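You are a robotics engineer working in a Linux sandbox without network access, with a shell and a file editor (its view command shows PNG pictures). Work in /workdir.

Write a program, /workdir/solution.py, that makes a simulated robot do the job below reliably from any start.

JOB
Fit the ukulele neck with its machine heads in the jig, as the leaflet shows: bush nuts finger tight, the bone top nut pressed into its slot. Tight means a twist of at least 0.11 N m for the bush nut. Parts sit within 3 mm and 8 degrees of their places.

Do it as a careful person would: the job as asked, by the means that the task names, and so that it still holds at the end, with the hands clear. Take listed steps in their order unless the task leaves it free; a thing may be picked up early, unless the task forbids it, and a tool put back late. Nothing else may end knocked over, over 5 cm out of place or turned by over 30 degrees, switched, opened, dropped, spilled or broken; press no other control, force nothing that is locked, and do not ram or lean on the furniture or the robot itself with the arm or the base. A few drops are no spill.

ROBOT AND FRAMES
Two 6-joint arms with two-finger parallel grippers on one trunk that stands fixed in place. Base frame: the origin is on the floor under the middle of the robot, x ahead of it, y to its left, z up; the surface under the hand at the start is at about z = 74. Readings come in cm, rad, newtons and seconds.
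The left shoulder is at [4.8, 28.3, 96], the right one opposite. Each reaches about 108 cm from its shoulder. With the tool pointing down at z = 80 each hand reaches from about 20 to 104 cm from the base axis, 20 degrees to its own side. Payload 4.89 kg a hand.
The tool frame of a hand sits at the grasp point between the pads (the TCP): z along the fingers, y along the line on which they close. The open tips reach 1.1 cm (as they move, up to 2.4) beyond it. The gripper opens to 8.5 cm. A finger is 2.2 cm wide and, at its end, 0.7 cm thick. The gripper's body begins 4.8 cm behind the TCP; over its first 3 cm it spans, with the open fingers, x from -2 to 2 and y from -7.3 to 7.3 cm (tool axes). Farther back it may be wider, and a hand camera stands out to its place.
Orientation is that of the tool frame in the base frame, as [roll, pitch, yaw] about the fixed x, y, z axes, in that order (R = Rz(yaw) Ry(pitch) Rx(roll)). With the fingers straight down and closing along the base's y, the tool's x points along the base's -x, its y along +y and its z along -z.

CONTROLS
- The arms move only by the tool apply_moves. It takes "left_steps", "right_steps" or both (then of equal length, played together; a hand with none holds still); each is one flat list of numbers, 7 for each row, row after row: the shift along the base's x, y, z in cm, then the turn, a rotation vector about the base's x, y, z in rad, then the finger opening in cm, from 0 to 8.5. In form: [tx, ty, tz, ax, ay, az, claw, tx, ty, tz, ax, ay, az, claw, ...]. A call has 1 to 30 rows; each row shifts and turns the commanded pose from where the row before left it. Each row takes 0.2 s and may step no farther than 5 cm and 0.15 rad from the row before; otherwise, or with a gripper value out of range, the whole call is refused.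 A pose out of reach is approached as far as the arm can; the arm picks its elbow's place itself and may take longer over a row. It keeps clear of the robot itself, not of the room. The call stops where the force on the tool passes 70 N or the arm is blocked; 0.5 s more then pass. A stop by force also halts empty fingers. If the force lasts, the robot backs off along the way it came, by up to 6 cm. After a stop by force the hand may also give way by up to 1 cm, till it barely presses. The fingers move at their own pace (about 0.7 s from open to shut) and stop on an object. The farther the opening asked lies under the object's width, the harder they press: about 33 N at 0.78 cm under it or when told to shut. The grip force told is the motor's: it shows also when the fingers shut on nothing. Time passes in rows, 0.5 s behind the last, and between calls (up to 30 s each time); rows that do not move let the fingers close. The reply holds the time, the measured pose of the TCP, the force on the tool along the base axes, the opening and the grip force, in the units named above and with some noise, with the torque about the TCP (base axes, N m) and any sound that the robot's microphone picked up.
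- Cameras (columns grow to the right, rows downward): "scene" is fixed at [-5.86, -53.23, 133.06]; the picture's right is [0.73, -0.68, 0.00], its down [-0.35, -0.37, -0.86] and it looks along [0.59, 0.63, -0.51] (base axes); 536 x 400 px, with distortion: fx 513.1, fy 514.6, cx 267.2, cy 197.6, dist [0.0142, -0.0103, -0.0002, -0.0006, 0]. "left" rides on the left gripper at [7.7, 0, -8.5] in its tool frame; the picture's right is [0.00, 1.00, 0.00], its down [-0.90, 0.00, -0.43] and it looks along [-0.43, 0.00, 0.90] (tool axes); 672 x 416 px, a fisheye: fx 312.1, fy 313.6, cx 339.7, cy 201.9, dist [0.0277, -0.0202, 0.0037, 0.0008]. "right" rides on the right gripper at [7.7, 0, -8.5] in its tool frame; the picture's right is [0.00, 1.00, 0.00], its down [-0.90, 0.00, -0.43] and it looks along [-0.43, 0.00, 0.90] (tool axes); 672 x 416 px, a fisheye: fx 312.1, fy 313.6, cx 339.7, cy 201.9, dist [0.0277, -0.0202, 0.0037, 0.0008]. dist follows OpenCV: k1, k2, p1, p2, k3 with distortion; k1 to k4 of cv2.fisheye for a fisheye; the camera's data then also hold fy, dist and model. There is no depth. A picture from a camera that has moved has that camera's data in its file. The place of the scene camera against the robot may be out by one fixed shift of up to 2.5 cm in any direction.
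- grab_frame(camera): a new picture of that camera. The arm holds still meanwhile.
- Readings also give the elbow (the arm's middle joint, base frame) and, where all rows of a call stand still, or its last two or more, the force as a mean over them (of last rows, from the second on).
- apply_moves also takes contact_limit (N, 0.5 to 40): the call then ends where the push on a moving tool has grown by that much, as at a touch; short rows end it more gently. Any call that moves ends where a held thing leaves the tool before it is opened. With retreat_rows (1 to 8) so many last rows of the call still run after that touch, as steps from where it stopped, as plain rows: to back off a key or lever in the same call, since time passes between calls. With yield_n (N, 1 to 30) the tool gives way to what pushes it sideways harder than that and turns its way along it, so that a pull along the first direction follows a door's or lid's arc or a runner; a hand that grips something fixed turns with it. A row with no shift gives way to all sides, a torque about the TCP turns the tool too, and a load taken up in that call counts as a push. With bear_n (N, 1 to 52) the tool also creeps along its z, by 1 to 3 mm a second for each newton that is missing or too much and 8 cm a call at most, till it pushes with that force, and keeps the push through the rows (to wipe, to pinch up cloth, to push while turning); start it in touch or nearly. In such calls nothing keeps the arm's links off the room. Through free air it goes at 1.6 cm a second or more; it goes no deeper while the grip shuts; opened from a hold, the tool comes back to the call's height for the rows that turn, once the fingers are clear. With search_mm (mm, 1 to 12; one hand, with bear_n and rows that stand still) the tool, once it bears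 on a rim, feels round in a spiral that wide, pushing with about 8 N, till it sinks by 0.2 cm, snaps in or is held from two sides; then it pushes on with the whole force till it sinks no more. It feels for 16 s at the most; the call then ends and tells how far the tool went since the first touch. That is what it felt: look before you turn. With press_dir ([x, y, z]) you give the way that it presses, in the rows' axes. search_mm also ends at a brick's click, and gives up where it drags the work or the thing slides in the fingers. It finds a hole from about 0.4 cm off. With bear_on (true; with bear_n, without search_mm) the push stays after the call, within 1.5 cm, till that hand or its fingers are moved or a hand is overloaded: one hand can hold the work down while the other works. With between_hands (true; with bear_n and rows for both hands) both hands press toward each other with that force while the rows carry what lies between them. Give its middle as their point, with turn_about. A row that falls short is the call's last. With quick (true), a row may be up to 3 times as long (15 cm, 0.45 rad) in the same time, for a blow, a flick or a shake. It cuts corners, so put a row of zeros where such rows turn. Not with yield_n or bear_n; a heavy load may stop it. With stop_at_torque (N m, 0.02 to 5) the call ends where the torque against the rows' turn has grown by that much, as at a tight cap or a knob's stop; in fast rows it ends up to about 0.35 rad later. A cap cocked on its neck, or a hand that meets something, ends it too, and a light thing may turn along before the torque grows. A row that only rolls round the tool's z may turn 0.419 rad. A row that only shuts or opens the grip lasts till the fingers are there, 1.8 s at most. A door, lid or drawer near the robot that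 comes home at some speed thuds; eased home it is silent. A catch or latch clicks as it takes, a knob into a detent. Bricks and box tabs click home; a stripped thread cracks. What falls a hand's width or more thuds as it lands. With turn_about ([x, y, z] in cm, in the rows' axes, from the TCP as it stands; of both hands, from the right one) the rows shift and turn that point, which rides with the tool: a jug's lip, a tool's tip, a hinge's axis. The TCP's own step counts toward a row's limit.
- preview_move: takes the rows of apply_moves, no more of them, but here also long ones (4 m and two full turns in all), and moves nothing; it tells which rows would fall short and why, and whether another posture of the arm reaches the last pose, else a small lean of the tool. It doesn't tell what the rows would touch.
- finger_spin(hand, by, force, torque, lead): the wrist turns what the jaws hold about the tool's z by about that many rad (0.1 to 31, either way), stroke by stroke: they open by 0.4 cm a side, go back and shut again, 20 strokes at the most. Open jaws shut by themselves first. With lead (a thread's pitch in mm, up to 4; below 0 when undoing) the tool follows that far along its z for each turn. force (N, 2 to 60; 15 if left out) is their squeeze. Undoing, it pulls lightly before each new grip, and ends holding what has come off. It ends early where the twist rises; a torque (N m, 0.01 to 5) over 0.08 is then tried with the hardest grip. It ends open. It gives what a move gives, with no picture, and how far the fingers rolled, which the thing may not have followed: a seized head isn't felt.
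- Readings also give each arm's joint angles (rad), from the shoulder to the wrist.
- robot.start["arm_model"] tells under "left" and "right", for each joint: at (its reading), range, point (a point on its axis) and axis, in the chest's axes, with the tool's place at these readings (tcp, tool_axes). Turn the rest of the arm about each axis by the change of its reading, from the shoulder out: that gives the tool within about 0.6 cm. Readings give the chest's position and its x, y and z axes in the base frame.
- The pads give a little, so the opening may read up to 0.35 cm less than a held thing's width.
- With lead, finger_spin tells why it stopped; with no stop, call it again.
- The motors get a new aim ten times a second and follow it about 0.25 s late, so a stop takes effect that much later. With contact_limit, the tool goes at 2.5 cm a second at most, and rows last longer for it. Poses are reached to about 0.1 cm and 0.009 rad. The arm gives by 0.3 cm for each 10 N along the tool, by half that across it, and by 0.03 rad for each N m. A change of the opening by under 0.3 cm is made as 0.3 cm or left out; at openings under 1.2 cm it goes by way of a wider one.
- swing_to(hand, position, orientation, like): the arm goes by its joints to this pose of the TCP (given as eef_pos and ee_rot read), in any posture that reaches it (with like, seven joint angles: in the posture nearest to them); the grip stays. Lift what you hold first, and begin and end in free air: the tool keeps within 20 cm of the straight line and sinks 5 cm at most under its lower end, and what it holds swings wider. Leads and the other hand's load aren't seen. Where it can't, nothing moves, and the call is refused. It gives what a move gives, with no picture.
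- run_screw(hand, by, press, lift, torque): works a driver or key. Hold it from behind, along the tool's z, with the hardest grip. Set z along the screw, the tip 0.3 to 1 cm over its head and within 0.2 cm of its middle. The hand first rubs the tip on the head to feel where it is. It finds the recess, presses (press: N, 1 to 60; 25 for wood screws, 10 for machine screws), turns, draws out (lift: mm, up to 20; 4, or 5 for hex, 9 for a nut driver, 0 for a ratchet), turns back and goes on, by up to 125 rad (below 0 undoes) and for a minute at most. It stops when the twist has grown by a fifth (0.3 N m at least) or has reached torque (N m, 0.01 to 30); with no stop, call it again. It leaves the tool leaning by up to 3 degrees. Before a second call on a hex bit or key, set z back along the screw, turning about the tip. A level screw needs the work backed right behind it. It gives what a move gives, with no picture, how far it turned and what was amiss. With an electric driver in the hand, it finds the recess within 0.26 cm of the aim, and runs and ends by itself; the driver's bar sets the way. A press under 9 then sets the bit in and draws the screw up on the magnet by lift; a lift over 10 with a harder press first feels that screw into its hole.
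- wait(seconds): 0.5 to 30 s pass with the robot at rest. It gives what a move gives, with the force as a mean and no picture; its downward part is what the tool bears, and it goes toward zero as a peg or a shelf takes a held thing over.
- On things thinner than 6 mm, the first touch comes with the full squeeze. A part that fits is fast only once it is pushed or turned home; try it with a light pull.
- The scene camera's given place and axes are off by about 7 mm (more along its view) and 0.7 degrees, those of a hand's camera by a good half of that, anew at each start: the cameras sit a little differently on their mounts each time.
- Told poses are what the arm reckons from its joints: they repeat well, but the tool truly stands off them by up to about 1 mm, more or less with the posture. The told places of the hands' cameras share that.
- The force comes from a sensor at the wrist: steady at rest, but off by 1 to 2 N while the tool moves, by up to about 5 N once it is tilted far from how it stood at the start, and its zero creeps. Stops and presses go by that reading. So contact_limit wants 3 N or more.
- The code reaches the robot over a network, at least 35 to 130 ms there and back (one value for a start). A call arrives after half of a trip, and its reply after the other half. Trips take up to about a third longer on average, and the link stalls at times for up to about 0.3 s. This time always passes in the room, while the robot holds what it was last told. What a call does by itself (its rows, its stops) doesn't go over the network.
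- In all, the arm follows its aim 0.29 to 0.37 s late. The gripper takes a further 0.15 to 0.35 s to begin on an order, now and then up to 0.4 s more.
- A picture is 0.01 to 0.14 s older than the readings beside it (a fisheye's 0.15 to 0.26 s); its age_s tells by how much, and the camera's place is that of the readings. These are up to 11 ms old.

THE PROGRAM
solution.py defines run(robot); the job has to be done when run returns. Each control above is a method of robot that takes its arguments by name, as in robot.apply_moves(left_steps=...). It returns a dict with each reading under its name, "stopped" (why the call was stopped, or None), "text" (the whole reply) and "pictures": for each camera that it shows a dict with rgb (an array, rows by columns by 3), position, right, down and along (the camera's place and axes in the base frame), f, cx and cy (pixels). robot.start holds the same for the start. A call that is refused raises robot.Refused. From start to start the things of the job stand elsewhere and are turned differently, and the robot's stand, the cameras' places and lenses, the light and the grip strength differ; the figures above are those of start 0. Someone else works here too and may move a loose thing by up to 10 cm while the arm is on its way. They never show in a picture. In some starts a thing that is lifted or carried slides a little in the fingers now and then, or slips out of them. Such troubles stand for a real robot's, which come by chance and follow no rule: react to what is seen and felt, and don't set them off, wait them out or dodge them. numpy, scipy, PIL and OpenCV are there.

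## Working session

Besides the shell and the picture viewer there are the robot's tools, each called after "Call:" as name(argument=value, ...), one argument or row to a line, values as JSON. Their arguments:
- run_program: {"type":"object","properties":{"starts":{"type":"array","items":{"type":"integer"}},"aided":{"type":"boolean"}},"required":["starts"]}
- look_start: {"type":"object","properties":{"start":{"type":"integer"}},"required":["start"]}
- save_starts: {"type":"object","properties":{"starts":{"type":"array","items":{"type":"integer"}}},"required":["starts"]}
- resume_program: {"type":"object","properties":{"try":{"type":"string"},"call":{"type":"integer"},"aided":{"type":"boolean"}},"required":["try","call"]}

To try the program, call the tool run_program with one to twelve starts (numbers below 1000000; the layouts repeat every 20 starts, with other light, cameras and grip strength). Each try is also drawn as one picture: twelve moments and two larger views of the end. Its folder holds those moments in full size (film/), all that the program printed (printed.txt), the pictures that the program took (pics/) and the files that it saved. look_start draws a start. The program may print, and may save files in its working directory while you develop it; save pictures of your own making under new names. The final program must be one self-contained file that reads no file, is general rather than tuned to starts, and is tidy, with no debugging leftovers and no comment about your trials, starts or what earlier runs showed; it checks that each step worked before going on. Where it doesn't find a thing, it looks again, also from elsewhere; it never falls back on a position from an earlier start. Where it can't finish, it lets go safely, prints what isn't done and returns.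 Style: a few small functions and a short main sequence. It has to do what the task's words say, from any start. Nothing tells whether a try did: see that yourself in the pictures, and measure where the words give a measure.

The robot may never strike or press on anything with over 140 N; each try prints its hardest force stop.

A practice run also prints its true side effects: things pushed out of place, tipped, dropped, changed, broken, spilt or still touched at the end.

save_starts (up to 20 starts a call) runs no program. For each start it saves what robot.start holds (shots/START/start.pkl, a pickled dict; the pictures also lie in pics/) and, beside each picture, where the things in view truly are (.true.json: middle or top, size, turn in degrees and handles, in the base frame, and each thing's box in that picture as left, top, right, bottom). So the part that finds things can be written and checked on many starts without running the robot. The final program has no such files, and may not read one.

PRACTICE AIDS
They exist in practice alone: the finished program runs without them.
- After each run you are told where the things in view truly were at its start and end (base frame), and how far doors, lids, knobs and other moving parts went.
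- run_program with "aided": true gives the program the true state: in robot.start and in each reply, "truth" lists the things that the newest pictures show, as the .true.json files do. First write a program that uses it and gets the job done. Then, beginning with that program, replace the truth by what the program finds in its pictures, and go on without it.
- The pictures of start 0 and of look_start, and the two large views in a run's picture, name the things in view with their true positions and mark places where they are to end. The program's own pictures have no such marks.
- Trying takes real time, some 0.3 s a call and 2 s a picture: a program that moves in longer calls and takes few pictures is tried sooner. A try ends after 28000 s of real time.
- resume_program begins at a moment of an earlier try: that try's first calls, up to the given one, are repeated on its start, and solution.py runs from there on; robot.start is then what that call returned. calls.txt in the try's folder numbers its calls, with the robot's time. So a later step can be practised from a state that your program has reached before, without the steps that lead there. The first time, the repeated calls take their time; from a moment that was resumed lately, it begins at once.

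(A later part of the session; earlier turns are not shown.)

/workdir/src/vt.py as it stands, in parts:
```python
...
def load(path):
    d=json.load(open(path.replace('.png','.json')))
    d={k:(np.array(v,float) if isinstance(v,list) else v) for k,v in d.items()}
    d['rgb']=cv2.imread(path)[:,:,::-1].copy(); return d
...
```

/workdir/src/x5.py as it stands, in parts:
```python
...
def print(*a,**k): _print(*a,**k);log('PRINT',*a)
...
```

View /workdir/runs/057_start262/film.png

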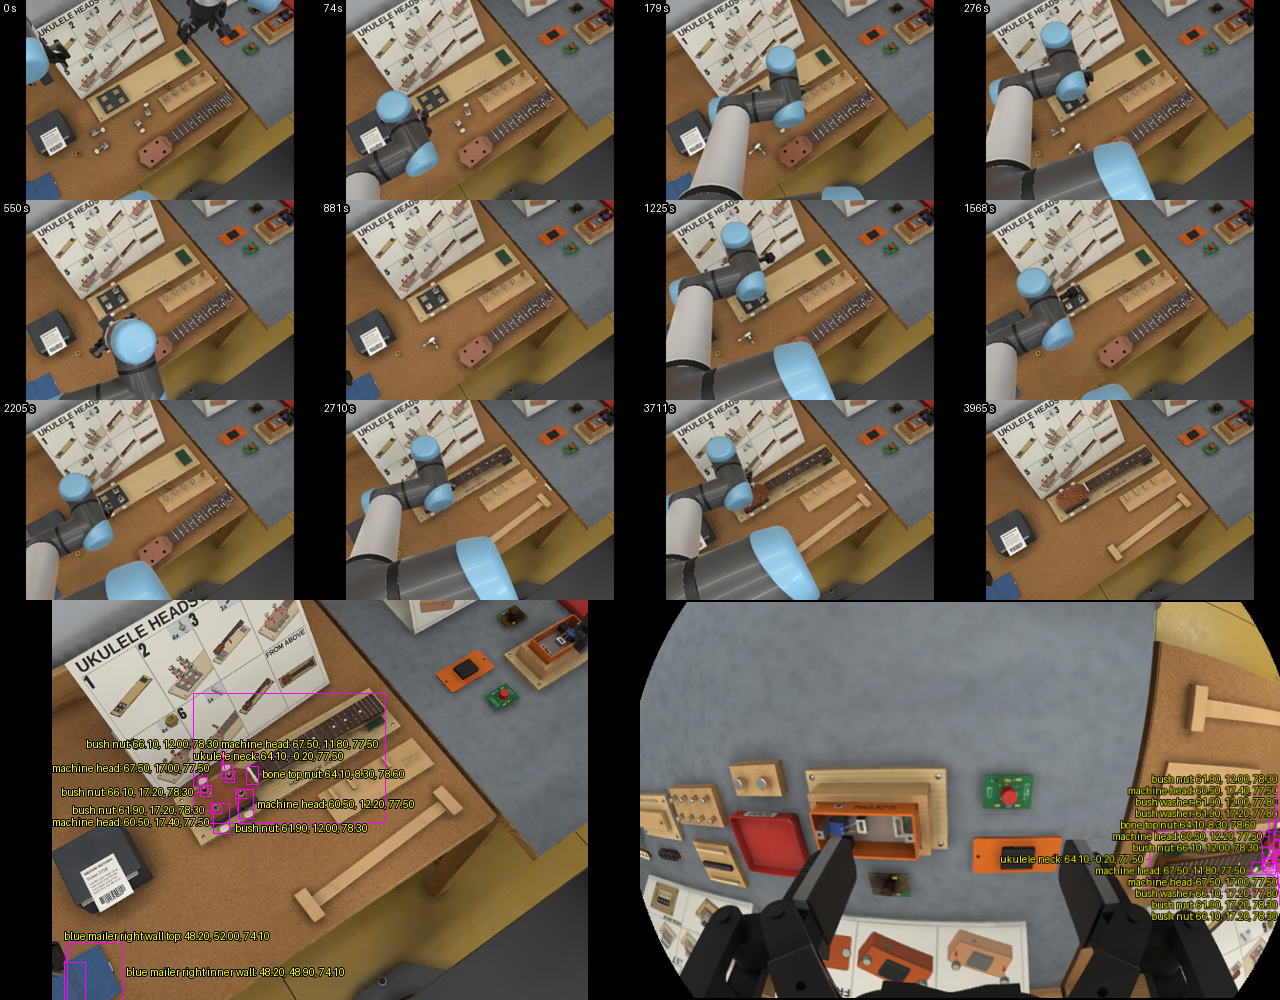

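```bash
cd /workdir && cat src/p6_parts.py src/p4_hand.py
```

```text
# ---------------------------------------------------------------- the small parts

def spins(count, symmetry=1):
    return [turn(angle / symmetry * Z) for angle in circle(count)]


def leanings(step, most):
    """Rotations that lean the z axis all ways, up to an angle."""
    return [turn(angle * at_height(axis, 0)) for angle in np.arange(step, most + 1e-6, step)
            for axis in ring(1, round(2 * PI * np.sin(angle) / step))]


def products(*turns):
    return [np.linalg.multi_dot(factors) for factors in product(*turns)]


@dataclass
class Grip:
    pose: Pose              # the held point and the tool's axes, in the part's frame
    width: float
    depth: float            # how far the fingertips should pass that point
    shallowest: float       # and how far they must
    cost: float = 0
    fits: bool = True       # whether the part can be fitted in this grip
    aside: float = 0        # how far from that point the middle of the pads should lie
    play: float = 0.8       # and how much that may vary
    shut: float = 0         # the opening to ask for
    grounded: bool = False  # whether the fingertips must bear on the ground


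@dataclass(eq=False)
class Kind:
    name: str
    model: np.ndarray
    least: float            # the match that counts as seen
    tint: tuple             # its tints, and how far it may stray from them
    upright: list           # the rotations in which it is sought first
    fallen: list            # and all the others
    grips: list
    seats: list             # its places on the jig or the neck
    slack: float            # how far above these it may come to rest
    turns: int = 1          # how many turns about its axis leave it alike
    two_sided: bool = False
    steady: float = 0.35    # the tilt from which it falls back upright
    radius: float = 1.2     # how far from a blob its origin may lie


HEADS = Kind(
    "machine head", HEAD, least=0.38, tint=(STEEL, 0.2), upright=spins(60),
    fallen=products(spins(36), leanings(0.3, 0.3) + [turn(a * axis) for a in (1.57, 1.85) for axis in (X, -X, -Y)]),
    grips=[Grip(Pose(2.5 * Z, pointing(PI + a)), 0.95, 1.2, 0.15, 0.1 * a * a, abs(a) < 1.6) for a in wrap(circle(24))],
    seats=[Pose(p, turn(np.sign(p[1]) * PI / 2 * Z)) for p in GRID], slack=0.22)
WASHERS = Kind(
    "washer", WASHER, least=0.45, tint=(STEEL, 0.12), upright=spins(1), fallen=leanings(PI / 14, PI / 2),
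    grips=[Grip(Pose(R=pointing(a)), 1.8, 0.28, 0.22, 0.5 * np.sin(a) ** 2, play=0.4, shut=1.2) for a in circle(24)]
    + [Grip(Pose(R=pointing(a, 0.6)), 1.8, 0.1, -0.3, 0.6, aside=1.17, play=0, shut=1.45, grounded=True)
       for a in circle(24)],
    seats=[Pose(p + 0.1 * Z) for p in GRID], slack=0.38, turns=12, two_sided=True, steady=1.0)
NUTS = Kind(
    "bush nut", NUT, least=0.4, tint=(BRASS, 0.07), upright=spins(6, 6),
    fallen=products(leanings(PI / 10, PI / 2), spins(3, 6)),
    grips=[Grip(Pose(R=pointing(a)), 1.65, 0.3, -0.15, 0.3 * abs(np.sin(3 * a))) for a in circle(36)],
    seats=[Pose(p + 0.64 * Z) for p in GRID], slack=0.85, turns=12, two_sided=True, steady=0.7)
BONES = Kind(
    "bone nut", BONE, least=0.52, tint=(IVORY, 0.08), upright=spins(30, 2),
    fallen=products(spins(24, 2), [turn(a * X) for a in (*span(0.4, 0.2), PI / 2)], [np.eye(3), turn(PI / 2 * Y)]),
    grips=[Grip(Pose(R=pointing(a + PI / 2)), 0.58, -0.15, -0.33) for a in circle(2)]
    + [Grip(Pose(R=pointing(a)), 3.55, 0.4, -0.05, fits=False, play=1) for a in circle(2)]
    + [Grip(Pose(R=turn(roll * Y) @ pointing(a + PI / 2)), 1.1, 0.2, -0.05, 1, fits=False)
       for a in circle(2) for roll in (PI / 2, -PI / 2)],
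    seats=[Pose((6.27, 0, 0.85))], slack=0.26, turns=2, radius=2)
FLIP = Pose(R=turn(PI * Y))


def wrong_colour(kind, pose, views):
    """How far the colour inside a part's outline is from what it should be."""
    inside = pose(0.76 * kind.model[norm(kind.model[:, :3]) > 0.75, :3])
    cues = np.ma.median(np.ma.masked_invalid(np.vstack([view.cues_at(inside) for view in views])), 0).filled(9)
    too_dark = kind is BONES and np.median([v.lightness(inside) / v.image[..., 0].mean() for v in views]) < 0.95
    return max(0, norm(cues[:2] - kind.tint[0]).min() - kind.tint[1]) + 0.2 * too_dark


def notches(bone, views):
    """The evidence that the string notches, which show as dark lines or nicks, lie in the top of this pose."""
    if bone.up[2] < -0.5:
        return 0
    across = (-0.15, 0, 0.15) if bone.up[2] > 0.5 else (0.29 * np.sign(bone.R[2, 0]),)
    marks = np.array([(x, y, 0.5) for x in across for y in (-1.35, -0.45, 0.45, 1.35)])
    lights = np.array([[view.lightness(bone(marks + y * Y)).mean() for y in span(0.3, 0.05)] for view in views])
    beside = lights[:, [0, 1, -2, -1]].mean(1)
    return np.max((beside - lights[:, 4:-4].min(1)) / np.maximum(beside, 1)) - 0.03


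def locate(kind, views, place, turns, radius):
    """The best match of such a part about a place, and its pose."""
    around = shifts(radius, 0.15, span(0.9, 0.3))
    around = around[around[:, 2] + place[2] > TABLE - 0.3]
    quality, pose = search(kind.model, views, [Pose(place, R) for R in turns], around)
    if kind is not HEADS and pose.up[2] < 0:
        pose = pose * FLIP
    top = pose.R[:, 0] * np.sign(pose.R[2, 0]) if kind is BONES and pose.tilt > 1 else pose.up
    if between(top, Z) < 0.3:
        level = fit(kind.model, Pose(pose.p, righting(top) @ pose.R), views, LEVEL)
        if between(top, Z) < 0.1 or match(kind.model, level, views) > quality - 0.1:
            pose = level
    if kind is BONES:
        pose = max(pose, pose * FLIP, key=lambda way: notches(way, views))
    return quality - 1.5 * wrong_colour(kind, pose, views), pose


def sightings(kind, views, leads):
    """Places where such a part may lie, and whether it shows clearly: first upright ones, then the others."""
    clear, trials, told = kind.least + 0.12, [], []
    for turns, least in ((kind.upright, clear), (kind.fallen, kind.least - 0.05)):
        trials += [locate(kind, nearest(views, lead), lead, turns, kind.radius) for lead in leads]
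        for quality, pose in sorted(trials, key=lambda trial: -trial[0]):
            if quality > least and len(told) < 12 and all(norm(pose.p - other) > 1 for other in told):
                told.append(pose.p)
                yield pose.p, quality > clear


def seated(kind, views, seat):
    """The part's pose if one sits in this seat."""
    guesses = [seat * Pose(R=R) for R in (kind.upright if kind.turns > 2 else spins(1))]
    quality, pose = search(kind.model, views, guesses, shifts(0.3, 0.1, span(0.9, 0.15)), LEVEL)
    off = seat.inverse * pose
    in_place = norm(off.p[:2]) < 0.3 and -0.3 < off.p[2] < kind.slack and (kind.turns > 2 or abs(off.yaw) < 0.14)
    return pose if in_place and quality - wrong_colour(kind, pose, views) > kind.least else None


# ---------------------------------------------------------------- choosing a grasp

PITCHES = (-0.3, 1.22)
RIDGE = TABLE + 1.7
SURFACES = (([BARE], 0), (WOODS, TABLE + 0.95), ([RED], TABLE + 3.5), ([DARK], TABLE + 4.7))


def over_jig(bench, points):
    return (abs(bench.jig.inverse(points)[..., :2] - (14.6, 0)) < (22.9, 5.5)).all(-1)


def on_ridge(bench, kind, part):
    """Whether this is a washer that lies on its narrow ridge, with its rim free."""
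    return kind is WASHERS and abs(part.p[2] - RIDGE) < 0.35 and part.tilt < 0.2 and not over_jig(bench, part.p)


def shell(width):
    """Points on the outside of fingers, knuckles, body and camera, in the tool's frame."""
    tip, half = tip_length(width), width / 2
    profile = [(0, 0), (0.4, 0), (0.8, 0), *product((0, 0.7, 1.4), (0.8, 1.5, 2.2))]
    points = ([(x, half + y, tip - z) for x in span(1.5, 0.5) for y, z in profile]
              + [(x, half + y, tip - z) for x in (-2, 0, 2) for y in (2, 4.5) for z in (3.7, 6)]
              + [(x, y, z) for x in (-3.8, 6, 10) for y in (1, 3) for z in (-7.5, -11)])
    return np.vstack([points, np.multiply(points, (1, -1, 1))])


def clash(bench, tools, widths, views):
    """For each tool pose, how much of the hand would lie in something.

    A point is free where some view shows a known surface behind it and below it, unless that is one of
    the washers' ridges. Above the things on the table all is free, but for the leaflet behind the jig."""
    points = np.vstack([tool(shell(width)) for tool, width in zip(tools, widths)])
    free = 1.0 * (points[:, 2] > TABLE + 7.8)
    for view in views:
        low = free < 0.8
        colours = view.cues_at(points[low])[:, :2]
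        for known, top in SURFACES:
            free[low] = np.maximum(free[low], likeness(colours, *known) * (points[low, 2] > top))
    for ridge in bench.ridges:
        free *= (abs((points - ridge) @ bench.jig.R) > (0.6, 1.55, 9)).any(1) | (points[:, 2] > RIDGE)
    _, y, z = bench.jig.inverse(points).T
    free *= (z > 0) | ~over_jig(bench, points)
    leaflet = y > 7.1 + 0.5 * z
    return ((1 - free) ** 4 + leaflet).reshape(len(tools), -1).sum(1)


def release_pitch(held):
    """The tool's pitch that brings a held part nearest to upright, and the tilt that is left."""
    wanted = np.arctan2(held.up[0], -held.up[2]) if abs(held.up[1]) < 0.7 else 0
    pitch = np.clip(wanted, *PITCHES)
    return pitch, between(pointing(0, pitch) @ held.up, Z)


def awkwardness(kind, held, grip):
    """What speaks against holding a part so: the fingers foul it, or it won't stand once it is let go."""
    x, y, z = inside = (held(kind.model[:, :3]) - tip_length(grip.width) * Z).T
    in_the_way = np.any((abs(y) > grip.width / 2 + 0.15) & (abs(x) < 1.3 + 0.9 * (z < -3.5)) & (z < 0.2))
    pitch, tilt = release_pitch(held)
    heights = pointing(0, pitch)[2] @ inside
    fall = max(0, heights.min() + 1.35 * abs(np.sin(pitch)))
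    on_end = kind is BONES and np.ptp(heights) > 2.5
    return 2 * in_the_way + 2 * on_end + min(2 * (tilt / kind.steady) ** 2 + fall / kind.steady, 3 + tilt)


def grasps(kind, part, raised):
    """All the ways to take a part, as (cost, tool pose, the part's pose in it, grip, whether it can be fitted so)."""
    floor = part(kind.model[:, :3])[:, 2].min() + 0.08 - 0.6 * raised
    for way, grip in product([part, part * FLIP][:1 + kind.two_sided], kind.grips):
        if raised and grip.grounded or kind.two_sided and way.tilt > 1.8:
            continue
        aligned = way * grip.pose
        lean, roll = np.arctan2(aligned.R[2, 0], -aligned.R[2, 2]), abs(aligned.R[2, 1])
        level = min(abs(lean), way.tilt) < 0.2
        pitches = [lean] * int(-0.4 < lean < 0.8) + ([0.6] if level else [-0.45, -0.25, -0.12, 0])
        for pitch, offset in product(pitches if roll < 0.5 else [], span(grip.play, 0.2)):
            R = aligned.R @ turn((pitch - lean) * Y)
            middle = aligned.p + (grip.aside + offset) * R[:, 0]
            corner = 1.1 * abs(R[2, 0]) + (grip.width / 2 + 1) * roll
            depth = min(grip.depth, (middle[2] - corner - floor) / -R[2, 2])
            if depth > grip.shallowest:
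                tool = Pose(middle + (depth - tip_length(grip.width)) * R[:, 2], R)
                held = tool.inverse * way
                cost = (grip.cost + 0.6 * offset ** 2 + 4 * roll ** 2 + 3 * max(0, grip.shallowest + 0.2 - depth)
                        + level * abs(pitch - lean) + awkwardness(kind, held, grip))
                yield cost, tool, held, grip, grip.fits and pitch == lean and abs(offset) < 0.5


# ---------------------------------------------------------------- the hands

OPEN = 8.5
TABLE = 74.0
HOVER = 84.0
REACH = 85.5
WRIST = 2.85
ROLL = 0.41
STILL = np.zeros(6)


class Setback(Exception):
    """Something went wrong that a fresh look and another try may mend."""


def pointing(yaw, pitch=0):
    """The tool's axes with the fingers down and, at yaw 0, the camera on the robot's side; pitch raises the camera."""
    return turn(yaw * Z) @ turn((PI + pitch) * Y)


class Hand:
    def __init__(self, robot, side):
        self.robot, self.side, self.claw, self.sounds = robot, side, OPEN, ""
        self.base = at_height(robot.start["arm_model"][side]["point"][0], 0)
        self.note(robot.start)
        self.first = robot.start["pictures"][side]
        axes = Rotation.from_matrix(np.transpose([self.first[axis] for axis in ("right", "down", "along")]))
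        self.mount = self.pose.inverse * Pose(self.first["position"], axes.as_matrix())
        self.balance = self.held = self.kind = self.tare = None

    def note(self, reply):
        self.reply, self.parked = reply, False
        self.sounds += "".join(line for line in reply["text"].splitlines() if line.startswith("heard"))
        axes = Rotation.from_euler("xyz", reply[f"{self.side}_ee_rot"])
        self.pose = Pose(reply[f"{self.side}_eef_pos"], axes.as_matrix())
        self.width = reply[f"{self.side}_grip_width"]

    @property
    def holds(self):
        return self.width > self.claw + 0.17

    def distance(self, point):
        return norm((point - self.base)[..., :2])

    def heading(self, point):
        return bearing(point - self.base)

    def wrist(self, pose):
        """The last joint's turn from its middle at a tool pose."""
        return wrap(bearing(pose.R[:, 1]) - PI / 2 - self.heading(pose.p))

    def handiest(self, poses):
        return min(poses, key=lambda pose: abs(self.wrist(pose)))

    def rows(self, rows, **options):
        for i in range(0, len(rows), 30):
            steps = [float(v) for row in rows[i:i + 30] for v in (*row, self.claw)]
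            self.note(self.robot.apply_moves(**{f"{self.side}_steps": steps}, **options))
            if self.reply["stopped"]:
                if not options or "left the tool" in self.reply["stopped"]:
                    raise Setback(self.reply["stopped"])
                return

    def go(self, target, step=4.5, swing=0.145, rest=0, roll=False, **options):
        """Moves straight to the target, turning the way round that the wrist allows."""
        first, last = (self.heading(pose.p) + self.wrist(pose) for pose in (self.pose, target))
        start = turn(-first * Z) @ self.pose.R
        lean = turn_of(turn(-last * Z) @ target.R @ start.T)
        rolls = int((self.wrist(target) - self.wrist(self.pose)) / ROLL) * (roll and self.pose.tilt > PI - 0.02)
        first += rolls * ROLL
        count = int(max(norm(target.p - self.pose.p) / step, (abs(last - first) + norm(lean)) / swing)) + 1
        axes = [turn((first + (last - first) * k) * Z) @ turn(lean * k) @ start for k in np.linspace(0, 1, count + 1)]
        rows = [np.r_[(target.p - self.pose.p) / count, turn_of(b @ a.T)] for a, b in zip(axes, axes[1:])]
        self.rows([np.r_[0, 0, 0, np.sign(rolls) * ROLL * Z]] * abs(rolls) + rows + [STILL] * rest, **options)

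    def settle(self, target, within=0.04):
        """Moves to the target and corrects until the tool stands over it closely."""
        self.go(target, 1, rest=2)
        for _ in range(8):
            askew = norm(turn_of(target.R @ self.pose.R.T)) > 0.011
            if norm((target.p - self.pose.p)[:2]) < within and not askew:
                break
            self.go(Pose(self.pose.p + 0.7 * (target.p - self.pose.p), target.R if askew else self.pose.R), rest=1)

    def rise(self, height):
        if self.pose.p[2] < height - 0.5:
            self.go(Pose(at_height(self.pose.p, height), self.pose.R), 1.5)

    def travel(self, target):
        """Goes up to the target's height, if it is below that, and then across."""
        self.rise(target.p[2])
        self.go(target, rest=2, roll=True)

    def feel(self, shift, step=0.15, limit=3):
        """Moves gently by the shift and tells how much of it a touch has cut off."""
        target = self.pose + shift
        for _ in range(2):
            self.go(target, step, contact_limit=limit)
            short = (target.p - self.pose.p) @ unit(shift)
            if short < norm(shift) - 0.1:
                break
        return short

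    def grip(self, claw):
        self.claw = claw
        self.rows([STILL] * 2)

    def weigh(self):
        self.rows([STILL] * 4)
        return -self.reply[f"{self.side}_mean force"][2]

    def spin(self, angle, torque):
        """Turns a nut with a thread of 1 mm; true if that ended at the torque."""
        self.note(self.robot.finger_spin(hand=self.side, by=angle, force=15, torque=torque, lead=float(np.sign(angle))))
        return "torque" in (self.reply["stopped"] or "")

    def let_go(self, gap=1.2):
        self.held = None
        self.grip(min(self.width + gap, OPEN))
        self.draw_back()

    def draw_back(self):
        """Leaves along the fingers, goes up and opens wide with the next move."""
        self.go(self.pose + -3.5 * self.pose.up, 0.7)
        self.rise(HOVER)
        self.claw = OPEN

    def park(self):
        if not self.parked:
            self.travel(Pose((45, 1.2 * self.base[1], 98), pointing(0)))
        self.parked = True

    def picture(self):
        return self.robot.grab_frame(camera=self.side)["pictures"][self.side]

    def look_from(self, poses):
        """Views from these tool poses; the first ones also serve to calibrate the camera."""
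        pictures, tools = [], []
        for pose in poses:
            self.travel(pose)
            pictures.append(self.picture())
            tools.append(self.pose)
        if self.balance is None:
            self.mount, self.balance = camera_mount(pictures + [self.first], self.mount), table_tint(pictures)
        return [View(picture, tool * self.mount, tool, self.width, self.balance)
                for picture, tool in zip(pictures, tools)]

    def hover(self, point, height=HOVER):
        """Three views from all round a point."""
        turns = np.sign(self.wrist(self.pose) + 1e-9) * np.array([2.1, 0, -2.1])
        return self.look_from([Pose(at_height(point, height), pointing(self.heading(point) + yaw)) for yaw in turns])

    def look_inside(self):
        """A view in the tool's frame."""
        return View(self.picture(), self.mount, Pose(), self.width)
```

```bash
cd /workdir && ls runs/057_start262/pics | head -8; ls runs/057_start262/film; cat runs/057_start262/pics/$(ls runs/057_start262/pics | grep json | sed -n 20p); awk '{print $4,$5,$6,$7,$8}' runs/057_start262/calls.txt | sort | uniq -c; cat src/dev.py; cat src/x5.py
```

```text
000_left.json
000_left.png
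000_right.json
000_right.png
000_scene.json
000_scene.png
004_right.json
004_right.png
00_0s.png
01_74s.png
02_179s.png
03_276s.png
04_550s.png
05_881s.png
06_1225s.png
07_1568s.png
08_2205s.png
09_2710s.png
10_3711s.png
11_3965s.png
{"position": [42.95, 28.4, 92.46], "right": [0.3454, 0.9385, 0.0007], "down": [0.8453, -0.3115, 0.434], "along": [0.4075, -0.1493, -0.9009], "f": 312.1, "cx": 339.7, "cy": 201.9, "fy": 313.6, "dist": [0.0277, -0.0202, 0.0037, 0.0008], "model": "fisheye", "age_s": 0.24}   1307 apply_moves    
     12 finger_spin    
    488 grab_frame    
import sys,glob,pickle,time,os
os.environ['OMP_NUM_THREADS']='1';os.environ['OPENBLAS_NUM_THREADS']='1'
for f in sorted(glob.glob('/workdir/src/p[0-9]_*.py')): exec(compile(open(f).read(),f,'exec'))
from vt import tile
np.set_printoptions(suppress=True,precision=3,linewidth=200)
Pose.__repr__=lambda s:f"<{s.p.round(2)} yaw {np.degrees(s.yaw):.1f} tilt {np.degrees(s.tilt):.1f}>"
def loadrun(d):
    LOG,TR=pickle.load(open(d+'/log.pkl','rb'))
    fs=sorted(f for f in glob.glob(d+'/pics/*.png') if '/000_' not in f)
    assert len(fs)==len(LOG)
    for f,p in zip(fs,LOG):
        p['file']=f;p['tool']=Pose(p['p'],p['R']);p['told']=Pose(p['position'],Rotation.from_matrix(np.array([p['right'],p['down'],p['along']]).T).as_matrix())
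        p['rgb']=cv2.imread(f)[:,:,::-1].copy()
    if os.path.exists(d+'/mount.pkl'): M={k:Pose(*v) for k,v in pickle.load(open(d+'/mount.pkl','rb')).items()}
    else:
        M={}
        for side in('left','right'):
            ps=[p for p in LOG if p['side']==side and p['tag']=='survey'];q,M[side]=camera_mount(ps,ps[0]['tool'].inverse*ps[0]['told']);print(d,side,round(q,2),M[side].p,np.degrees(Rotation.from_matrix(M[side].R).as_euler('xyz')))
        pickle.dump({k:(m.p,m.R) for k,m in M.items()},open(d+'/mount.pkl','wb'))
    for p in LOG: p['mount']=M[p['side']]
    return LOG,TR
def view(p): return View(p,p['tool']*p['mount'],p['tool'],p['width'])
def groups(LOG,name):
    ps=[p for p in LOG if p['tag']==name];return [ps[i:i+3] for i in range(0,len(ps),3)]
def draw(v,model,pose,half=45,S=4,c=None,dots=True):
    c=np.round(v.project(pose.p if c is None else c)).astype(int)
    im=cv2.warpAffine(v.rgb[:,:,::-1].astype(np.uint8),np.array([[S,0,S*(half-c[0])],[0,S,S*(half-c[1])]],float),(2*half*S,2*half*S),flags=cv2.INTER_CUBIC)
    if model is not None and dots:
        for q in v.edges(model,pose)[1]: cv2.circle(im,tuple(np.round((q-c+half)*S).astype(int)),1,(0,255,0),-1)
    return im
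def flat(v,pose,x0,x1,y0,y1,z=0,res=.02,grid=1):
    xs=np.arange(x0,x1,res);ys=np.arange(y1,y0,-res);P=pose(np.stack([*np.meshgrid(xs,ys),np.full((len(ys),len(xs)),z)],-1))
    im=v.sample(v.project(P),np.ascontiguousarray(v.rgb[:,:,::-1]).astype(np.uint8))
    if grid:
        o=im.copy()
        for a in np.arange(np.ceil(x0),x1,grid): k=int(round((a-x0)/res));cv2.line(o,(k,0),(k,9999),(255,255,0),1);cv2.putText(im,'%g'%a,(k+1,10),0,.35,(0,0,255),1)
        for a in np.arange(np.ceil(y0),y1,grid): k=int(round((y1-a)/res));cv2.line(o,(0,k),(9999,k),(255,255,0),1);cv2.putText(im,'%g'%a,(0,k-1),0,.35,(0,0,255),1)
        im=cv2.addWeighted(im,.8,o,.2,0)
    return im
def fitdims(f,D,S,cols=range(6),iters=4):
    D=np.array(D,float)
    for it in range(iters):
        A=[];b=[];m=f(D);dm=[]
        for e in np.eye(len(D)):
            for h in(1e-4,-1e-4):
                m2=f(D+h*e)
                if m2.shape==m.shape: dm.append((m2[:,:3]-m[:,:3])/h);break
        for s in S:
            V,P=s;s[1]=P=fit(m,P,V,reaches=(3,2));JD=[];JP=[];o=[];W=P(m[:,:3])
            for v in V:
                pts,px,n,l=v.edges(m,P)
                if not len(pts): continue
                idx=[np.argmin(norm(W-p)) for p in pts];off,c=v.nearest_edge(px,n,2.5);w=np.sqrt(l*c**2/(c**2+9)/(1+(off/.7)**2))
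                sl=((v.project(pts[:,None]+.01*np.eye(3))-px[:,None])*n[:,None]).sum(-1)*100
                JP.append(np.hstack([sl,np.cross(pts-P.p,sl)])*w[:,None]);JD.append(np.array([((d[idx]@P.R.T)*sl).sum(1) for d in dm]).T*w[:,None]);o.append(off*w)
            JP,JD,o=map(np.concatenate,(JP,JD,o));JP=JP[:,list(cols)]
            K=lambda B:B-JP@np.linalg.lstsq(JP,B,rcond=1e-4)[0];A.append(K(JD));b.append(K(o))
        D=D+np.linalg.lstsq(np.vstack(A+[np.eye(len(D))*10]),np.r_[np.concatenate(b),np.zeros(len(D))],rcond=None)[0]
    print('D',D,np.array([match(f(D),P,V) for V,P in S]));return D
def loadv(f): return [View(d,Pose(*d['cam']),Pose(*d['tool']),d['width']) for d in pickle.load(open(f,'rb'))]
def survey(s):
    d=glob.glob(f'/workdir/runs/02[56]_start{20+s}')[0];V=loadv(d+'/survey.pkl')
    for G in(V[:6],V[6:]):
        b=table_tint([dict(rgb=v.rgb) for v in G])
        for v in G: v.balance=b
    return V,pickle.load(open(d+'/truth.pkl','rb'))[0]
JIGS=[(64,9.6),(64,9.6),(64,14.6),(69,14.6),(74,19.6),(69,14.6),(74,9.6),(69,9.6),(69,4.6),(69,19.6),(64,9.6),(64,4.6),(69,19.6),(74,19.6),(74,14.6),(74,24.6),(64,14.6),(64,14.6),(74,14.6),(69,9.6)]
import warnings;warnings.simplefilter('ignore')

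class Fake: pass
def fakebench(s,views):
    b=Bench.__new__(Bench);b.views=views;b.jig=Pose((*JIGS[s],75.2),turn(-PI/2*Z));b.blocked=[];b.cramped=[];b.ridges=[];b.neck=None
    for side,y in(('left',42),('right',-42)):
        h=Hand.__new__(Hand);h.base=np.array([6,y,0.]);h.side=side;h.width=3.55;setattr(b,side,h)
    return b
def drawgrasp(v,K,P,tool,w,half=70,S=2):
    im=draw(v,K.model,P,half,S);c=np.round(v.project(P.p)).astype(int)
    for sg in(1,-1):
        t=tip_length(w);q=tool(np.array([(-1.1,sg*w/2,t),(1.1,sg*w/2,t),(1.1,sg*(w/2+.7),t),(-1.1,sg*(w/2+.7),t)]))
        cv2.polylines(im,[np.int32((v.project(q)-c+half)*S)],True,(255,0,255),1)
    a,b=np.int32((v.project(tool(np.array([(0,0,t),(2,0,t)])))-c+half)*S);cv2.line(im,tuple(a),tuple(b),(0,255,255),1)
    return im
def runviews(d):
    d=glob.glob(f'/workdir/runs/{d}*')[0];out={}
    with open(d+'/views.pkl','rb') as f:
        while True:
            try: p=pickle.load(f)
            except EOFError: break
            p['dir']=d;out[p['index']]=p
    fs=sorted((f for f in glob.glob(d+'/pics/*.png') if '/000_' not in f),key=lambda f:int(os.path.basename(f).split('_')[0]))
    if len(fs)==len(out)+2: fs=fs[2:]
    if len(fs)!=len(out): print('WARNING pics',len(fs),'views',len(out))
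    for f,k in zip(fs,sorted(out)): out[k]['file']=f
    return out
def getv(R,*idx):
    V=[]
    for i in idx:
        p=R[i];f=p['file']
        v=View(dict(p,rgb=cv2.imread(f)[:,:,::-1].copy()),Pose(*p['cam']),Pose(*p['tool']),p['width'],p['balance']);v.truth=p['truth'];V.append(v)
    return V
def tr(v,name): return [(t['centre'],t['yaw'],t['tilt']) for t in v.truth if name in t['name'] and 'stand' not in t['name']]


# ---- dev logging
import pickle, time, os, traceback
np.set_printoptions(suppress=True,precision=2,linewidth=250)
Pose.__repr__=lambda s:f"<{s.p.round(2)} y{np.degrees(s.yaw):.1f} t{np.degrees(s.tilt):.1f}>"
Kind.__repr__=lambda s:s.name
Grip.__repr__=lambda s:f"grip{s.width}"
Hand.__repr__=lambda s:s.side
Bench.__repr__=lambda s:''
View.__repr__=lambda s:f"#{s.index}"
DEV=dict(calls=0,time=0,truth=[],views=[],pics=0,t0=time.time())
import builtins
_print=builtins.print
def log(*a):
    with open('log.txt','a') as f: _print(f"[{DEV['calls']} {DEV['time']:.0f}s]",*a,file=f)
def short(x):
    if isinstance(x,(float,np.floating)): return f"{x:.2f}"
    if isinstance(x,(list,tuple)): return '['+','.join(map(short,x))+']' if len(x)<8 else f'[{len(x)}]'
    return repr(x) if not isinstance(x,np.bool_) else str(x)
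def traced(f,when=lambda *a,**k:True,args=True):
    def g(*a,**k):
        try: r=f(*a,**k)
        except Exception as e:
            log(f.__name__,*(map(short,a) if args else ()),'RAISED',repr(e)[:200]);raise
        if when(*a,**k): log(f.__name__,*(map(short,a) if args else ()),'->',short(r))
        return r
    return g
def tr(name): return ' '.join(f"{t['centre']}y{t['yaw']:.0f}t{t['tilt']:.0f}" for t in DEV['truth'] if name in t['name'] and 'stand' not in t['name'])
_view=View.__init__
def _init(self,picture,camera,tool=None,width=None,balance=0):
    _view(self,picture,camera,tool,width,balance);self.index=picture.get('index')
    if tool is not None:
        with open('views.pkl','ab') as f: pickle.dump(dict({k:picture[k] for k in('f','fy','cx','cy','dist','index')},cam=(camera.p,camera.R),tool=(tool.p,tool.R),width=width,balance=balance,truth=[t for t in picture['truth'] if any(n in t['name'] for n in('machine','bush','bone','ukulele'))]),f)
View.__init__=_init
_search=search
def search(model,views,poses,shifts,give=FREE,keep=6):
    r=_search(model,views,poses,shifts,give,keep);who=traceback.extract_stack(limit=2)[0].name
    if who=='seated': DEV.setdefault('seat',[]).append(f"{r[0]:.2f}{(poses[0].inverse*r[1]).p}")
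    elif who!='locate': log('   search',who,short(views),short(r))
    return r
_seated=seated
def seated(kind,views,seat):
    r=_seated(kind,views,seat);log('   seated',kind,DEV['seat'].pop(),r is not None);return r
locate=traced(locate,lambda kind,views,place,turns,radius:radius>kind.radius)
for n in('choose_grasp','take','check_hold','insert','set_down','lower_neck','take_neck','put_neck_back','press'): globals()[n]=traced(globals()[n],args=n in('set_down',))
_grip=Hand.grip
def _g(self,claw):
    _grip(self,claw)
    if 1<claw<1.5: log('   grip',claw,self.width,self.reply[self.side+'_gripper_force'])
Hand.grip=_g
Hand.feel=traced(Hand.feel);Hand.spin=traced(Hand.spin);Bench.free_spot=traced(Bench.free_spot);Bench.survey=traced(Bench.survey)
_settle=Hand.settle
def _s(self,target,within=0.04):
    n=DEV['calls'];DEV['trace']=[];DEV['target']=(self.side,target);_settle(self,target,within);DEV['target']=None
Hand.settle=_s
_rows=Hand.rows
def _r(self,rows,**o):
    _rows(self,rows,**o)
    if 'bear_n' in o: log('   bear',o,self.pose)
    if DEV.get('target'): t=DEV['target'][1];DEV['trace'].append(' '.join('%d'%round(v) for v in np.r_[100*(self.pose.p-t.p)[:2],1000*norm(turn_of(t.R@self.pose.R.T))]))
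Hand.rows=_r
_inspect=Bench.inspect
def inspect(self):
    r=_inspect(self);log('INSPECT',self.jig,self.neck and self.jig.inverse*self.neck,'truth neck',tr('ukulele neck'),f"real {time.time()-DEV['t0']:.0f}");return r
Bench.inspect=inspect
def print(*a,**k): _print(*a,**k);log('PRINT',*a)
def watch(robot):
    def wrap_call(name):
        f=getattr(robot,name)
        def g(**k):
            r=f(**k);DEV['calls']+=1;DEV['time']=r.get('time',DEV['time'])
            if name=='grab_frame':
                DEV['truth']=r.get('truth',[]);r['pictures'][k['camera']].update(index=DEV['calls'],truth=DEV['truth'])
            heard=[l for l in r['text'].split('\n') if l.startswith('heard')] if name!='grab_frame' else []
            if heard or r['stopped'] and 'as much as was asked' not in r['stopped']: log('   !!',name,r['stopped'],heard)
            return r
        setattr(robot,name,g)
    for name in('apply_moves','grab_frame','finger_spin'): wrap_call(name)
_run=run
def run(robot):
    watch(robot)
    try: _run(robot)
    finally: log('END',f"real {time.time()-DEV['t0']:.0f}")
_weigh=Hand.weigh
def _w(self):
    before=-self.reply[self.side+'_ft_force'][2];r=_weigh(self);log('   weigh',before,r,self.tare);return r
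Hand.weigh=_w
```

```bash
cd /workdir && cat src/p2_models.py | head -70
```

```text
# ---------------------------------------------------------------- edge models
# A model is an array with a row for each edge point: place, direction, the normals of the two
# faces that meet there, and when it shows.

ALWAYS, AS_OUTLINE, FACING_UP = range(3)


def line(a, b, n1=Z, n2=Z, gap=0.15, shows=ALWAYS):
    a, b = np.array(a, float), np.array(b, float)
    count = max(1, round(norm(b - a) / gap))
    return np.array([[*(a + (b - a) * (k + 0.5) / count), *unit(b - a), *n1, *n2, shows]
                     for k in range(count)])


def face(corners, z, gap=0.15, side=1):
    """The rim of a flat figure, seen from above (or from below, with side -1)."""
    points = [at_height(c, z) for c in corners]
    return np.vstack([line(a, b, side * Z, side * Z, gap) for a, b in zip(points, points[1:] + points[:1])])


def prism(corners, low, high, gap=0.15, rims=(0, 1)):
    points = np.array([at_height(c, 0) for c in corners])
    nexts = np.roll(points, -1, 0)
    normals = unit(np.cross(nexts - points, Z))
    edges = []
    for a, b, n, before in zip(points, nexts, normals, np.roll(normals, 1, 0)):
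        edges.append(line(a + low * Z, a + high * Z, n, before, gap, AS_OUTLINE if n @ before > 0.7 else ALWAYS))
        for rim in rims:
            z, cap = ((low, -Z), (high, Z))[rim]
            edges.append(line(a + z * Z, b + z * Z, cap, n, gap))
    return np.vstack(edges)


def ring(radius, sides=20, x=0, y=0):
    return [(x + radius * np.cos(a), y + radius * np.sin(a)) for a in circle(sides)]


def box(half_x, half_y, x=0, y=0):
    return [(x + half_x * i, y + half_y * j) for i, j in ((-1, -1), (1, -1), (1, 1), (-1, 1))]


def moved(model, pose):
    return np.hstack([pose(model[:, :3]), *(model[:, i:i + 3] @ pose.R.T for i in (3, 6, 9)), model[:, 12:]])


def showing(shows, *models):
    model = np.vstack(models)
    model[:, 12] = shows
    return model


def mirror_block(half):
    """A polished block: its sides mirror the table, so that only the upper face stands out."""
    axes = [np.roll(np.eye(3), k, 1) for k in range(3)]
    return showing(FACING_UP, *(moved(face(box(*(half @ R)[:2]), side * (half @ R)[2], side=side), Pose(R=R))
                                for R in axes for side in (1, -1)))


def pillow(radii, stretch):
    """The outline of an ellipsoid that is drawn out along y."""
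    rows = []
    for ahead, up in product(circle(24) + PI / 24, span(1.4, 0.2)):
        normal = turn(ahead * Z) @ (np.cos(up), 0, np.sin(up))
        point = radii * normal + stretch * np.sign(normal[1]) * Y
        east, north = unit(np.cross(Z, normal)), unit(Z - normal[2] * normal)
        for along, across in ((east, 0.1 * north), (north, PI / 24 * np.cos(up) * east)):
            faces = (normal + across) / radii, (normal - across) / radii
            rows.append(np.r_[point, unit(along * radii), faces[0], faces[1], AS_OUTLINE])
    return np.array(rows)
```

```bash
cd /workdir && cat > src/t17.py <<'E'
import glob,json,os,numpy as np
d='/workdir/runs/057_start262'
calls=[l.split() for l in open(d+'/calls.txt')]
grabs=[(int(c[0]),float(c[1])) for c in calls if c[3]=='grab_frame']
fs=sorted((f for f in glob.glob(d+'/pics/*.png') if '/000_' not in f),key=lambda f:int(os.path.basename(f).split('_')[0]))
print(len(fs),len(grabs))
prev=0
out=[]
for f,(n,t) in zip(fs,grabs):
    j=json.load(open(f[:-4]+'.json'))
    p=np.array(j['position']);a=np.array(j['along']);r=np.array(j['right']);dn=np.array(j['down'])
    z=0.9*a-0.43*dn; x=-0.43*a-0.9*dn
    tcp=p-7.7*x+8.5*z
    if t<2200 and tcp[2]<93: out.append(f"{os.path.basename(f)[:-4]} c{n}(+{n-prev}) {t:.0f}s {tcp.round(1)} zz{z[2]:.2f}")
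    prev=n
print('\n'.join(out))
E
python3 src/t17.py | head -220
```

```text
488 488
035_left c29(+2) 41s [64.1 12.6 85.1] zz-1.00
037_left c31(+2) 43s [64.1 12.6 85.1] zz-1.00
039_left c33(+2) 46s [64.1 12.7 85. ] zz-1.00
043_left c35(+2) 74s [50.2 25.7 84. ] zz-1.00
045_left c37(+2) 77s [50.2 25.7 84. ] zz-1.00
047_left c39(+2) 80s [50.2 25.7 84.1] zz-1.00
097_left c79(+2) 141s [64.1 12.5 85. ] zz-1.00
099_left c81(+2) 144s [64.  12.6 85. ] zz-1.00
101_left c83(+2) 146s [64.1 12.5 85.1] zz-1.00
104_left c85(+2) 168s [52.1  6.5 83.9] zz-1.00
106_left c87(+2) 171s [52.2  6.3 84.1] zz-1.00
108_left c89(+2) 173s [52.2  6.5 84. ] zz-1.00
121_left c100(+11) 196s [61.8 17.1 85.5] zz-1.00
143_left c119(+19) 223s [64.  12.6 85.1] zz-1.00
145_left c121(+2) 225s [64.  12.6 85.1] zz-1.00
147_left c123(+2) 228s [64.  12.6 85. ] zz-1.00
149_left c125(+2) 230s [50.9 11.5 84.1] zz-1.00
151_left c127(+2) 232s [50.9 11.6 84.1] zz-1.00
154_left c129(+2) 235s [50.9 11.5 84. ] zz-1.00
166_left c140(+11) 255s [62.  12.  85.5] zz-1.00
178_left c151(+11) 274s [63.9 12.6 85. ] zz-1.00
181_left c153(+2) 276s [64.  12.5 85. ] zz-1.00
183_left c155(+2) 278s [64.  12.6 85. ] zz-1.00
185_left c157(+2) 281s [56.4 26.9 84. ] zz-1.00
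187_left c159(+2) 283s [56.5 26.9 84. ] zz-1.00
189_left c161(+2) 286s [56.5 26.9 84.1] zz-1.00
201_left c172(+11) 308s [66.1 12.  85.5] zz-1.00
283_left c248(+76) 412s [64.  12.6 85. ] zz-1.00
285_left c250(+2) 415s [64.  12.6 85. ] zz-1.00
287_left c252(+2) 417s [64.  12.5 85. ] zz-1.00
289_left c254(+2) 420s [46.  32.5 84.1] zz-1.00
291_left c256(+2) 423s [46.  32.5 84. ] zz-1.00
294_left c258(+2) 425s [46.  32.5 84. ] zz-1.00
307_left c270(+12) 450s [66.1 12.  85.5] zz-1.00
332_left c294(+24) 484s [64.1 12.6 85. ] zz-1.00
334_left c296(+2) 486s [64.  12.6 85. ] zz-1.00
336_left c298(+2) 488s [64.  12.5 85. ] zz-1.00
339_left c300(+2) 521s [48.  22.2 84.1] zz-1.00
341_left c302(+2) 523s [48.  22.3 84. ] zz-1.00
343_left c304(+2) 526s [48.  22.2 84.1] zz-1.00
384_left c343(+2) 591s [64.  12.5 85.1] zz-1.00
386_left c345(+2) 593s [64.  12.6 85. ] zz-1.00
388_left c347(+2) 596s [64.  12.6 85. ] zz-1.00
391_left c349(+2) 628s [48.7 22.3 84. ] zz-1.00
393_left c351(+2) 630s [48.7 22.3 84. ] zz-1.00
395_left c353(+2) 633s [48.7 22.3 84. ] zz-1.00
437_left c393(+2) 699s [63.9 12.5 85. ] zz-1.00
439_left c395(+2) 701s [64.1 12.6 85. ] zz-1.00
441_left c397(+2) 704s [64.  12.6 85. ] zz-1.00
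444_left c399(+2) 736s [49.7 22.6 84.1] zz-1.00
446_left c401(+2) 738s [49.6 22.7 84. ] zz-1.00
448_left c403(+2) 740s [49.8 22.7 84. ] zz-1.00
487_left c441(+2) 800s [64.  12.5 85. ] zz-1.00
489_left c443(+2) 802s [64.1 12.6 85. ] zz-1.00
491_left c445(+2) 804s [64.  12.6 85. ] zz-1.00
494_left c447(+2) 837s [50.2 22.8 84. ] zz-1.00
496_left c449(+2) 839s [50.2 22.8 84.1] zz-1.00
498_left c451(+2) 842s [50.2 22.7 84.1] zz-1.00
539_left c491(+2) 905s [64.  12.5 85.1] zz-1.00
541_left c493(+2) 907s [64.  12.6 85. ] zz-1.00
543_left c495(+2) 910s [64.  12.5 85.1] zz-1.00
546_left c497(+2) 942s [51.1 22.7 84. ] zz-1.00
548_left c499(+2) 944s [51.1 22.7 84.1] zz-1.00
550_left c501(+2) 947s [51.1 22.6 84. ] zz-1.00
591_left c541(+2) 1011s [64.  12.6 85. ] zz-1.00
593_left c543(+2) 1013s [64.  12.6 85. ] zz-1.00
595_left c545(+2) 1016s [64.  12.5 85. ] zz-1.00
598_left c547(+2) 1048s [52.2 22.8 84. ] zz-1.00
600_left c549(+2) 1050s [52.1 22.8 84. ] zz-1.00
602_left c551(+2) 1053s [52.2 22.9 84. ] zz-1.00
643_left c591(+2) 1115s [64.1 12.4 85. ] zz-1.00
645_left c593(+2) 1117s [64.1 12.6 85. ] zz-1.00
647_left c595(+2) 1120s [64.  12.6 85.1] zz-1.00
649_left c597(+2) 1152s [52.6 23.  84. ] zz-1.00
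651_left c599(+2) 1154s [52.6 23.  84. ] zz-1.00
653_left c601(+2) 1157s [52.6 23.  84. ] zz-1.00
694_left c641(+2) 1220s [63.9 12.6 85.1] zz-1.00
696_left c643(+2) 1223s [64.  12.6 85. ] zz-1.00
699_left c645(+2) 1225s [64.  12.5 85. ] zz-1.00
701_left c647(+2) 1257s [53.5 22.8 84. ] zz-1.00
703_left c649(+2) 1260s [53.6 22.9 84.1] zz-1.00
705_left c651(+2) 1262s [53.5 22.9 84. ] zz-1.00
746_left c691(+2) 1326s [64.  12.6 85. ] zz-1.00
748_left c693(+2) 1328s [64.  12.6 85. ] zz-1.00
750_left c695(+2) 1331s [64.  12.5 84.9] zz-1.00
753_left c697(+2) 1363s [54.6 23.  84.1] zz-1.00
755_left c699(+2) 1365s [54.6 23.1 84. ] zz-1.00
757_left c701(+2) 1368s [54.7 23.  84. ] zz-1.00
795_left c739(+2) 1428s [64.  12.5 85. ] zz-1.00
797_left c741(+2) 1431s [64.  12.6 85. ] zz-1.00
799_left c743(+2) 1433s [64.  12.6 85. ] zz-1.00
802_left c745(+2) 1465s [55.5 23.2 84. ] zz-1.00
804_left c747(+2) 1468s [55.6 23.2 84. ] zz-1.00
806_left c749(+2) 1470s [55.5 23.2 84. ] zz-1.00
845_left c788(+2) 1532s [64.  12.6 85.1] zz-1.00
847_left c790(+2) 1534s [64.  12.6 85.1] zz-1.00
849_left c792(+2) 1536s [64.  12.6 85. ] zz-1.00
852_left c794(+2) 1568s [56. 23. 84.] zz-1.00
854_left c796(+2) 1571s [56.  23.  84.1] zz-1.00
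856_left c798(+2) 1573s [56.  22.9 84. ] zz-1.00
894_left c836(+2) 1635s [64.2 12.6 85.1] zz-1.00
896_left c838(+2) 1638s [64.  12.6 85. ] zz-1.00
898_left c840(+2) 1640s [64.  12.5 85. ] zz-1.00
901_left c842(+2) 1672s [57.  23.6 84. ] zz-1.00
903_left c844(+2) 1674s [57.1 23.5 84. ] zz-1.00
905_left c846(+2) 1677s [57.  23.6 84.1] zz-1.00
945_left c886(+2) 1740s [64.  12.5 85.1] zz-1.00
947_left c888(+2) 1742s [64.  12.6 85. ] zz-1.00
949_left c890(+2) 1745s [64.  12.6 85. ] zz-1.00
952_left c892(+2) 1777s [57.6 23.8 84. ] zz-1.00
954_left c894(+2) 1779s [57.5 23.8 84. ] zz-1.00
956_left c896(+2) 1782s [57.5 23.8 84. ] zz-1.00
996_left c936(+2) 1846s [64.  12.5 85. ] zz-1.00
998_left c938(+2) 1849s [64.  12.6 85.1] zz-1.00
1000_left c940(+2) 1851s [64.  12.5 85. ] zz-1.00
1003_left c942(+2) 1883s [57.9 23.7 84. ] zz-1.00
1005_left c944(+2) 1886s [57.9 23.8 84. ] zz-1.00
1007_left c946(+2) 1888s [57.9 23.8 84.1] zz-1.00
1047_left c986(+2) 1952s [63.9 12.6 85.1] zz-1.00
1049_left c988(+2) 1954s [64.1 12.6 85. ] zz-1.00
1051_left c990(+2) 1957s [64.  12.6 85. ] zz-1.00
1054_left c992(+2) 1989s [58.  23.9 84. ] zz-1.00
1056_left c994(+2) 1991s [58.  23.9 84. ] zz-1.00
1058_left c996(+2) 1994s [57.9 23.9 84. ] zz-1.00
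1098_left c1036(+2) 2057s [64.  12.5 85. ] zz-1.00
1100_left c1038(+2) 2059s [64.1 12.6 85.1] zz-1.00
1102_left c1040(+2) 2062s [64.  12.6 85.1] zz-1.00
1105_left c1042(+2) 2094s [58.3 24.1 84. ] zz-1.00
1107_left c1044(+2) 2096s [58.3 24.2 84.1] zz-1.00
1109_left c1046(+2) 2098s [58.3 24.1 84.1] zz-1.00
1149_left c1086(+2) 2162s [64.  12.6 85. ] zz-1.00
1151_left c1088(+2) 2164s [64.  12.6 85.1] zz-1.00
1153_left c1090(+2) 2167s [64.  12.6 85. ] zz-1.00
1155_left c1092(+2) 2189s [56.9 23.4 84.1] zz-1.00
1157_left c1094(+2) 2192s [56.8 23.4 84. ] zz-1.00
1159_left c1096(+2) 2194s [56.8 23.4 84. ] zz-1.00
```

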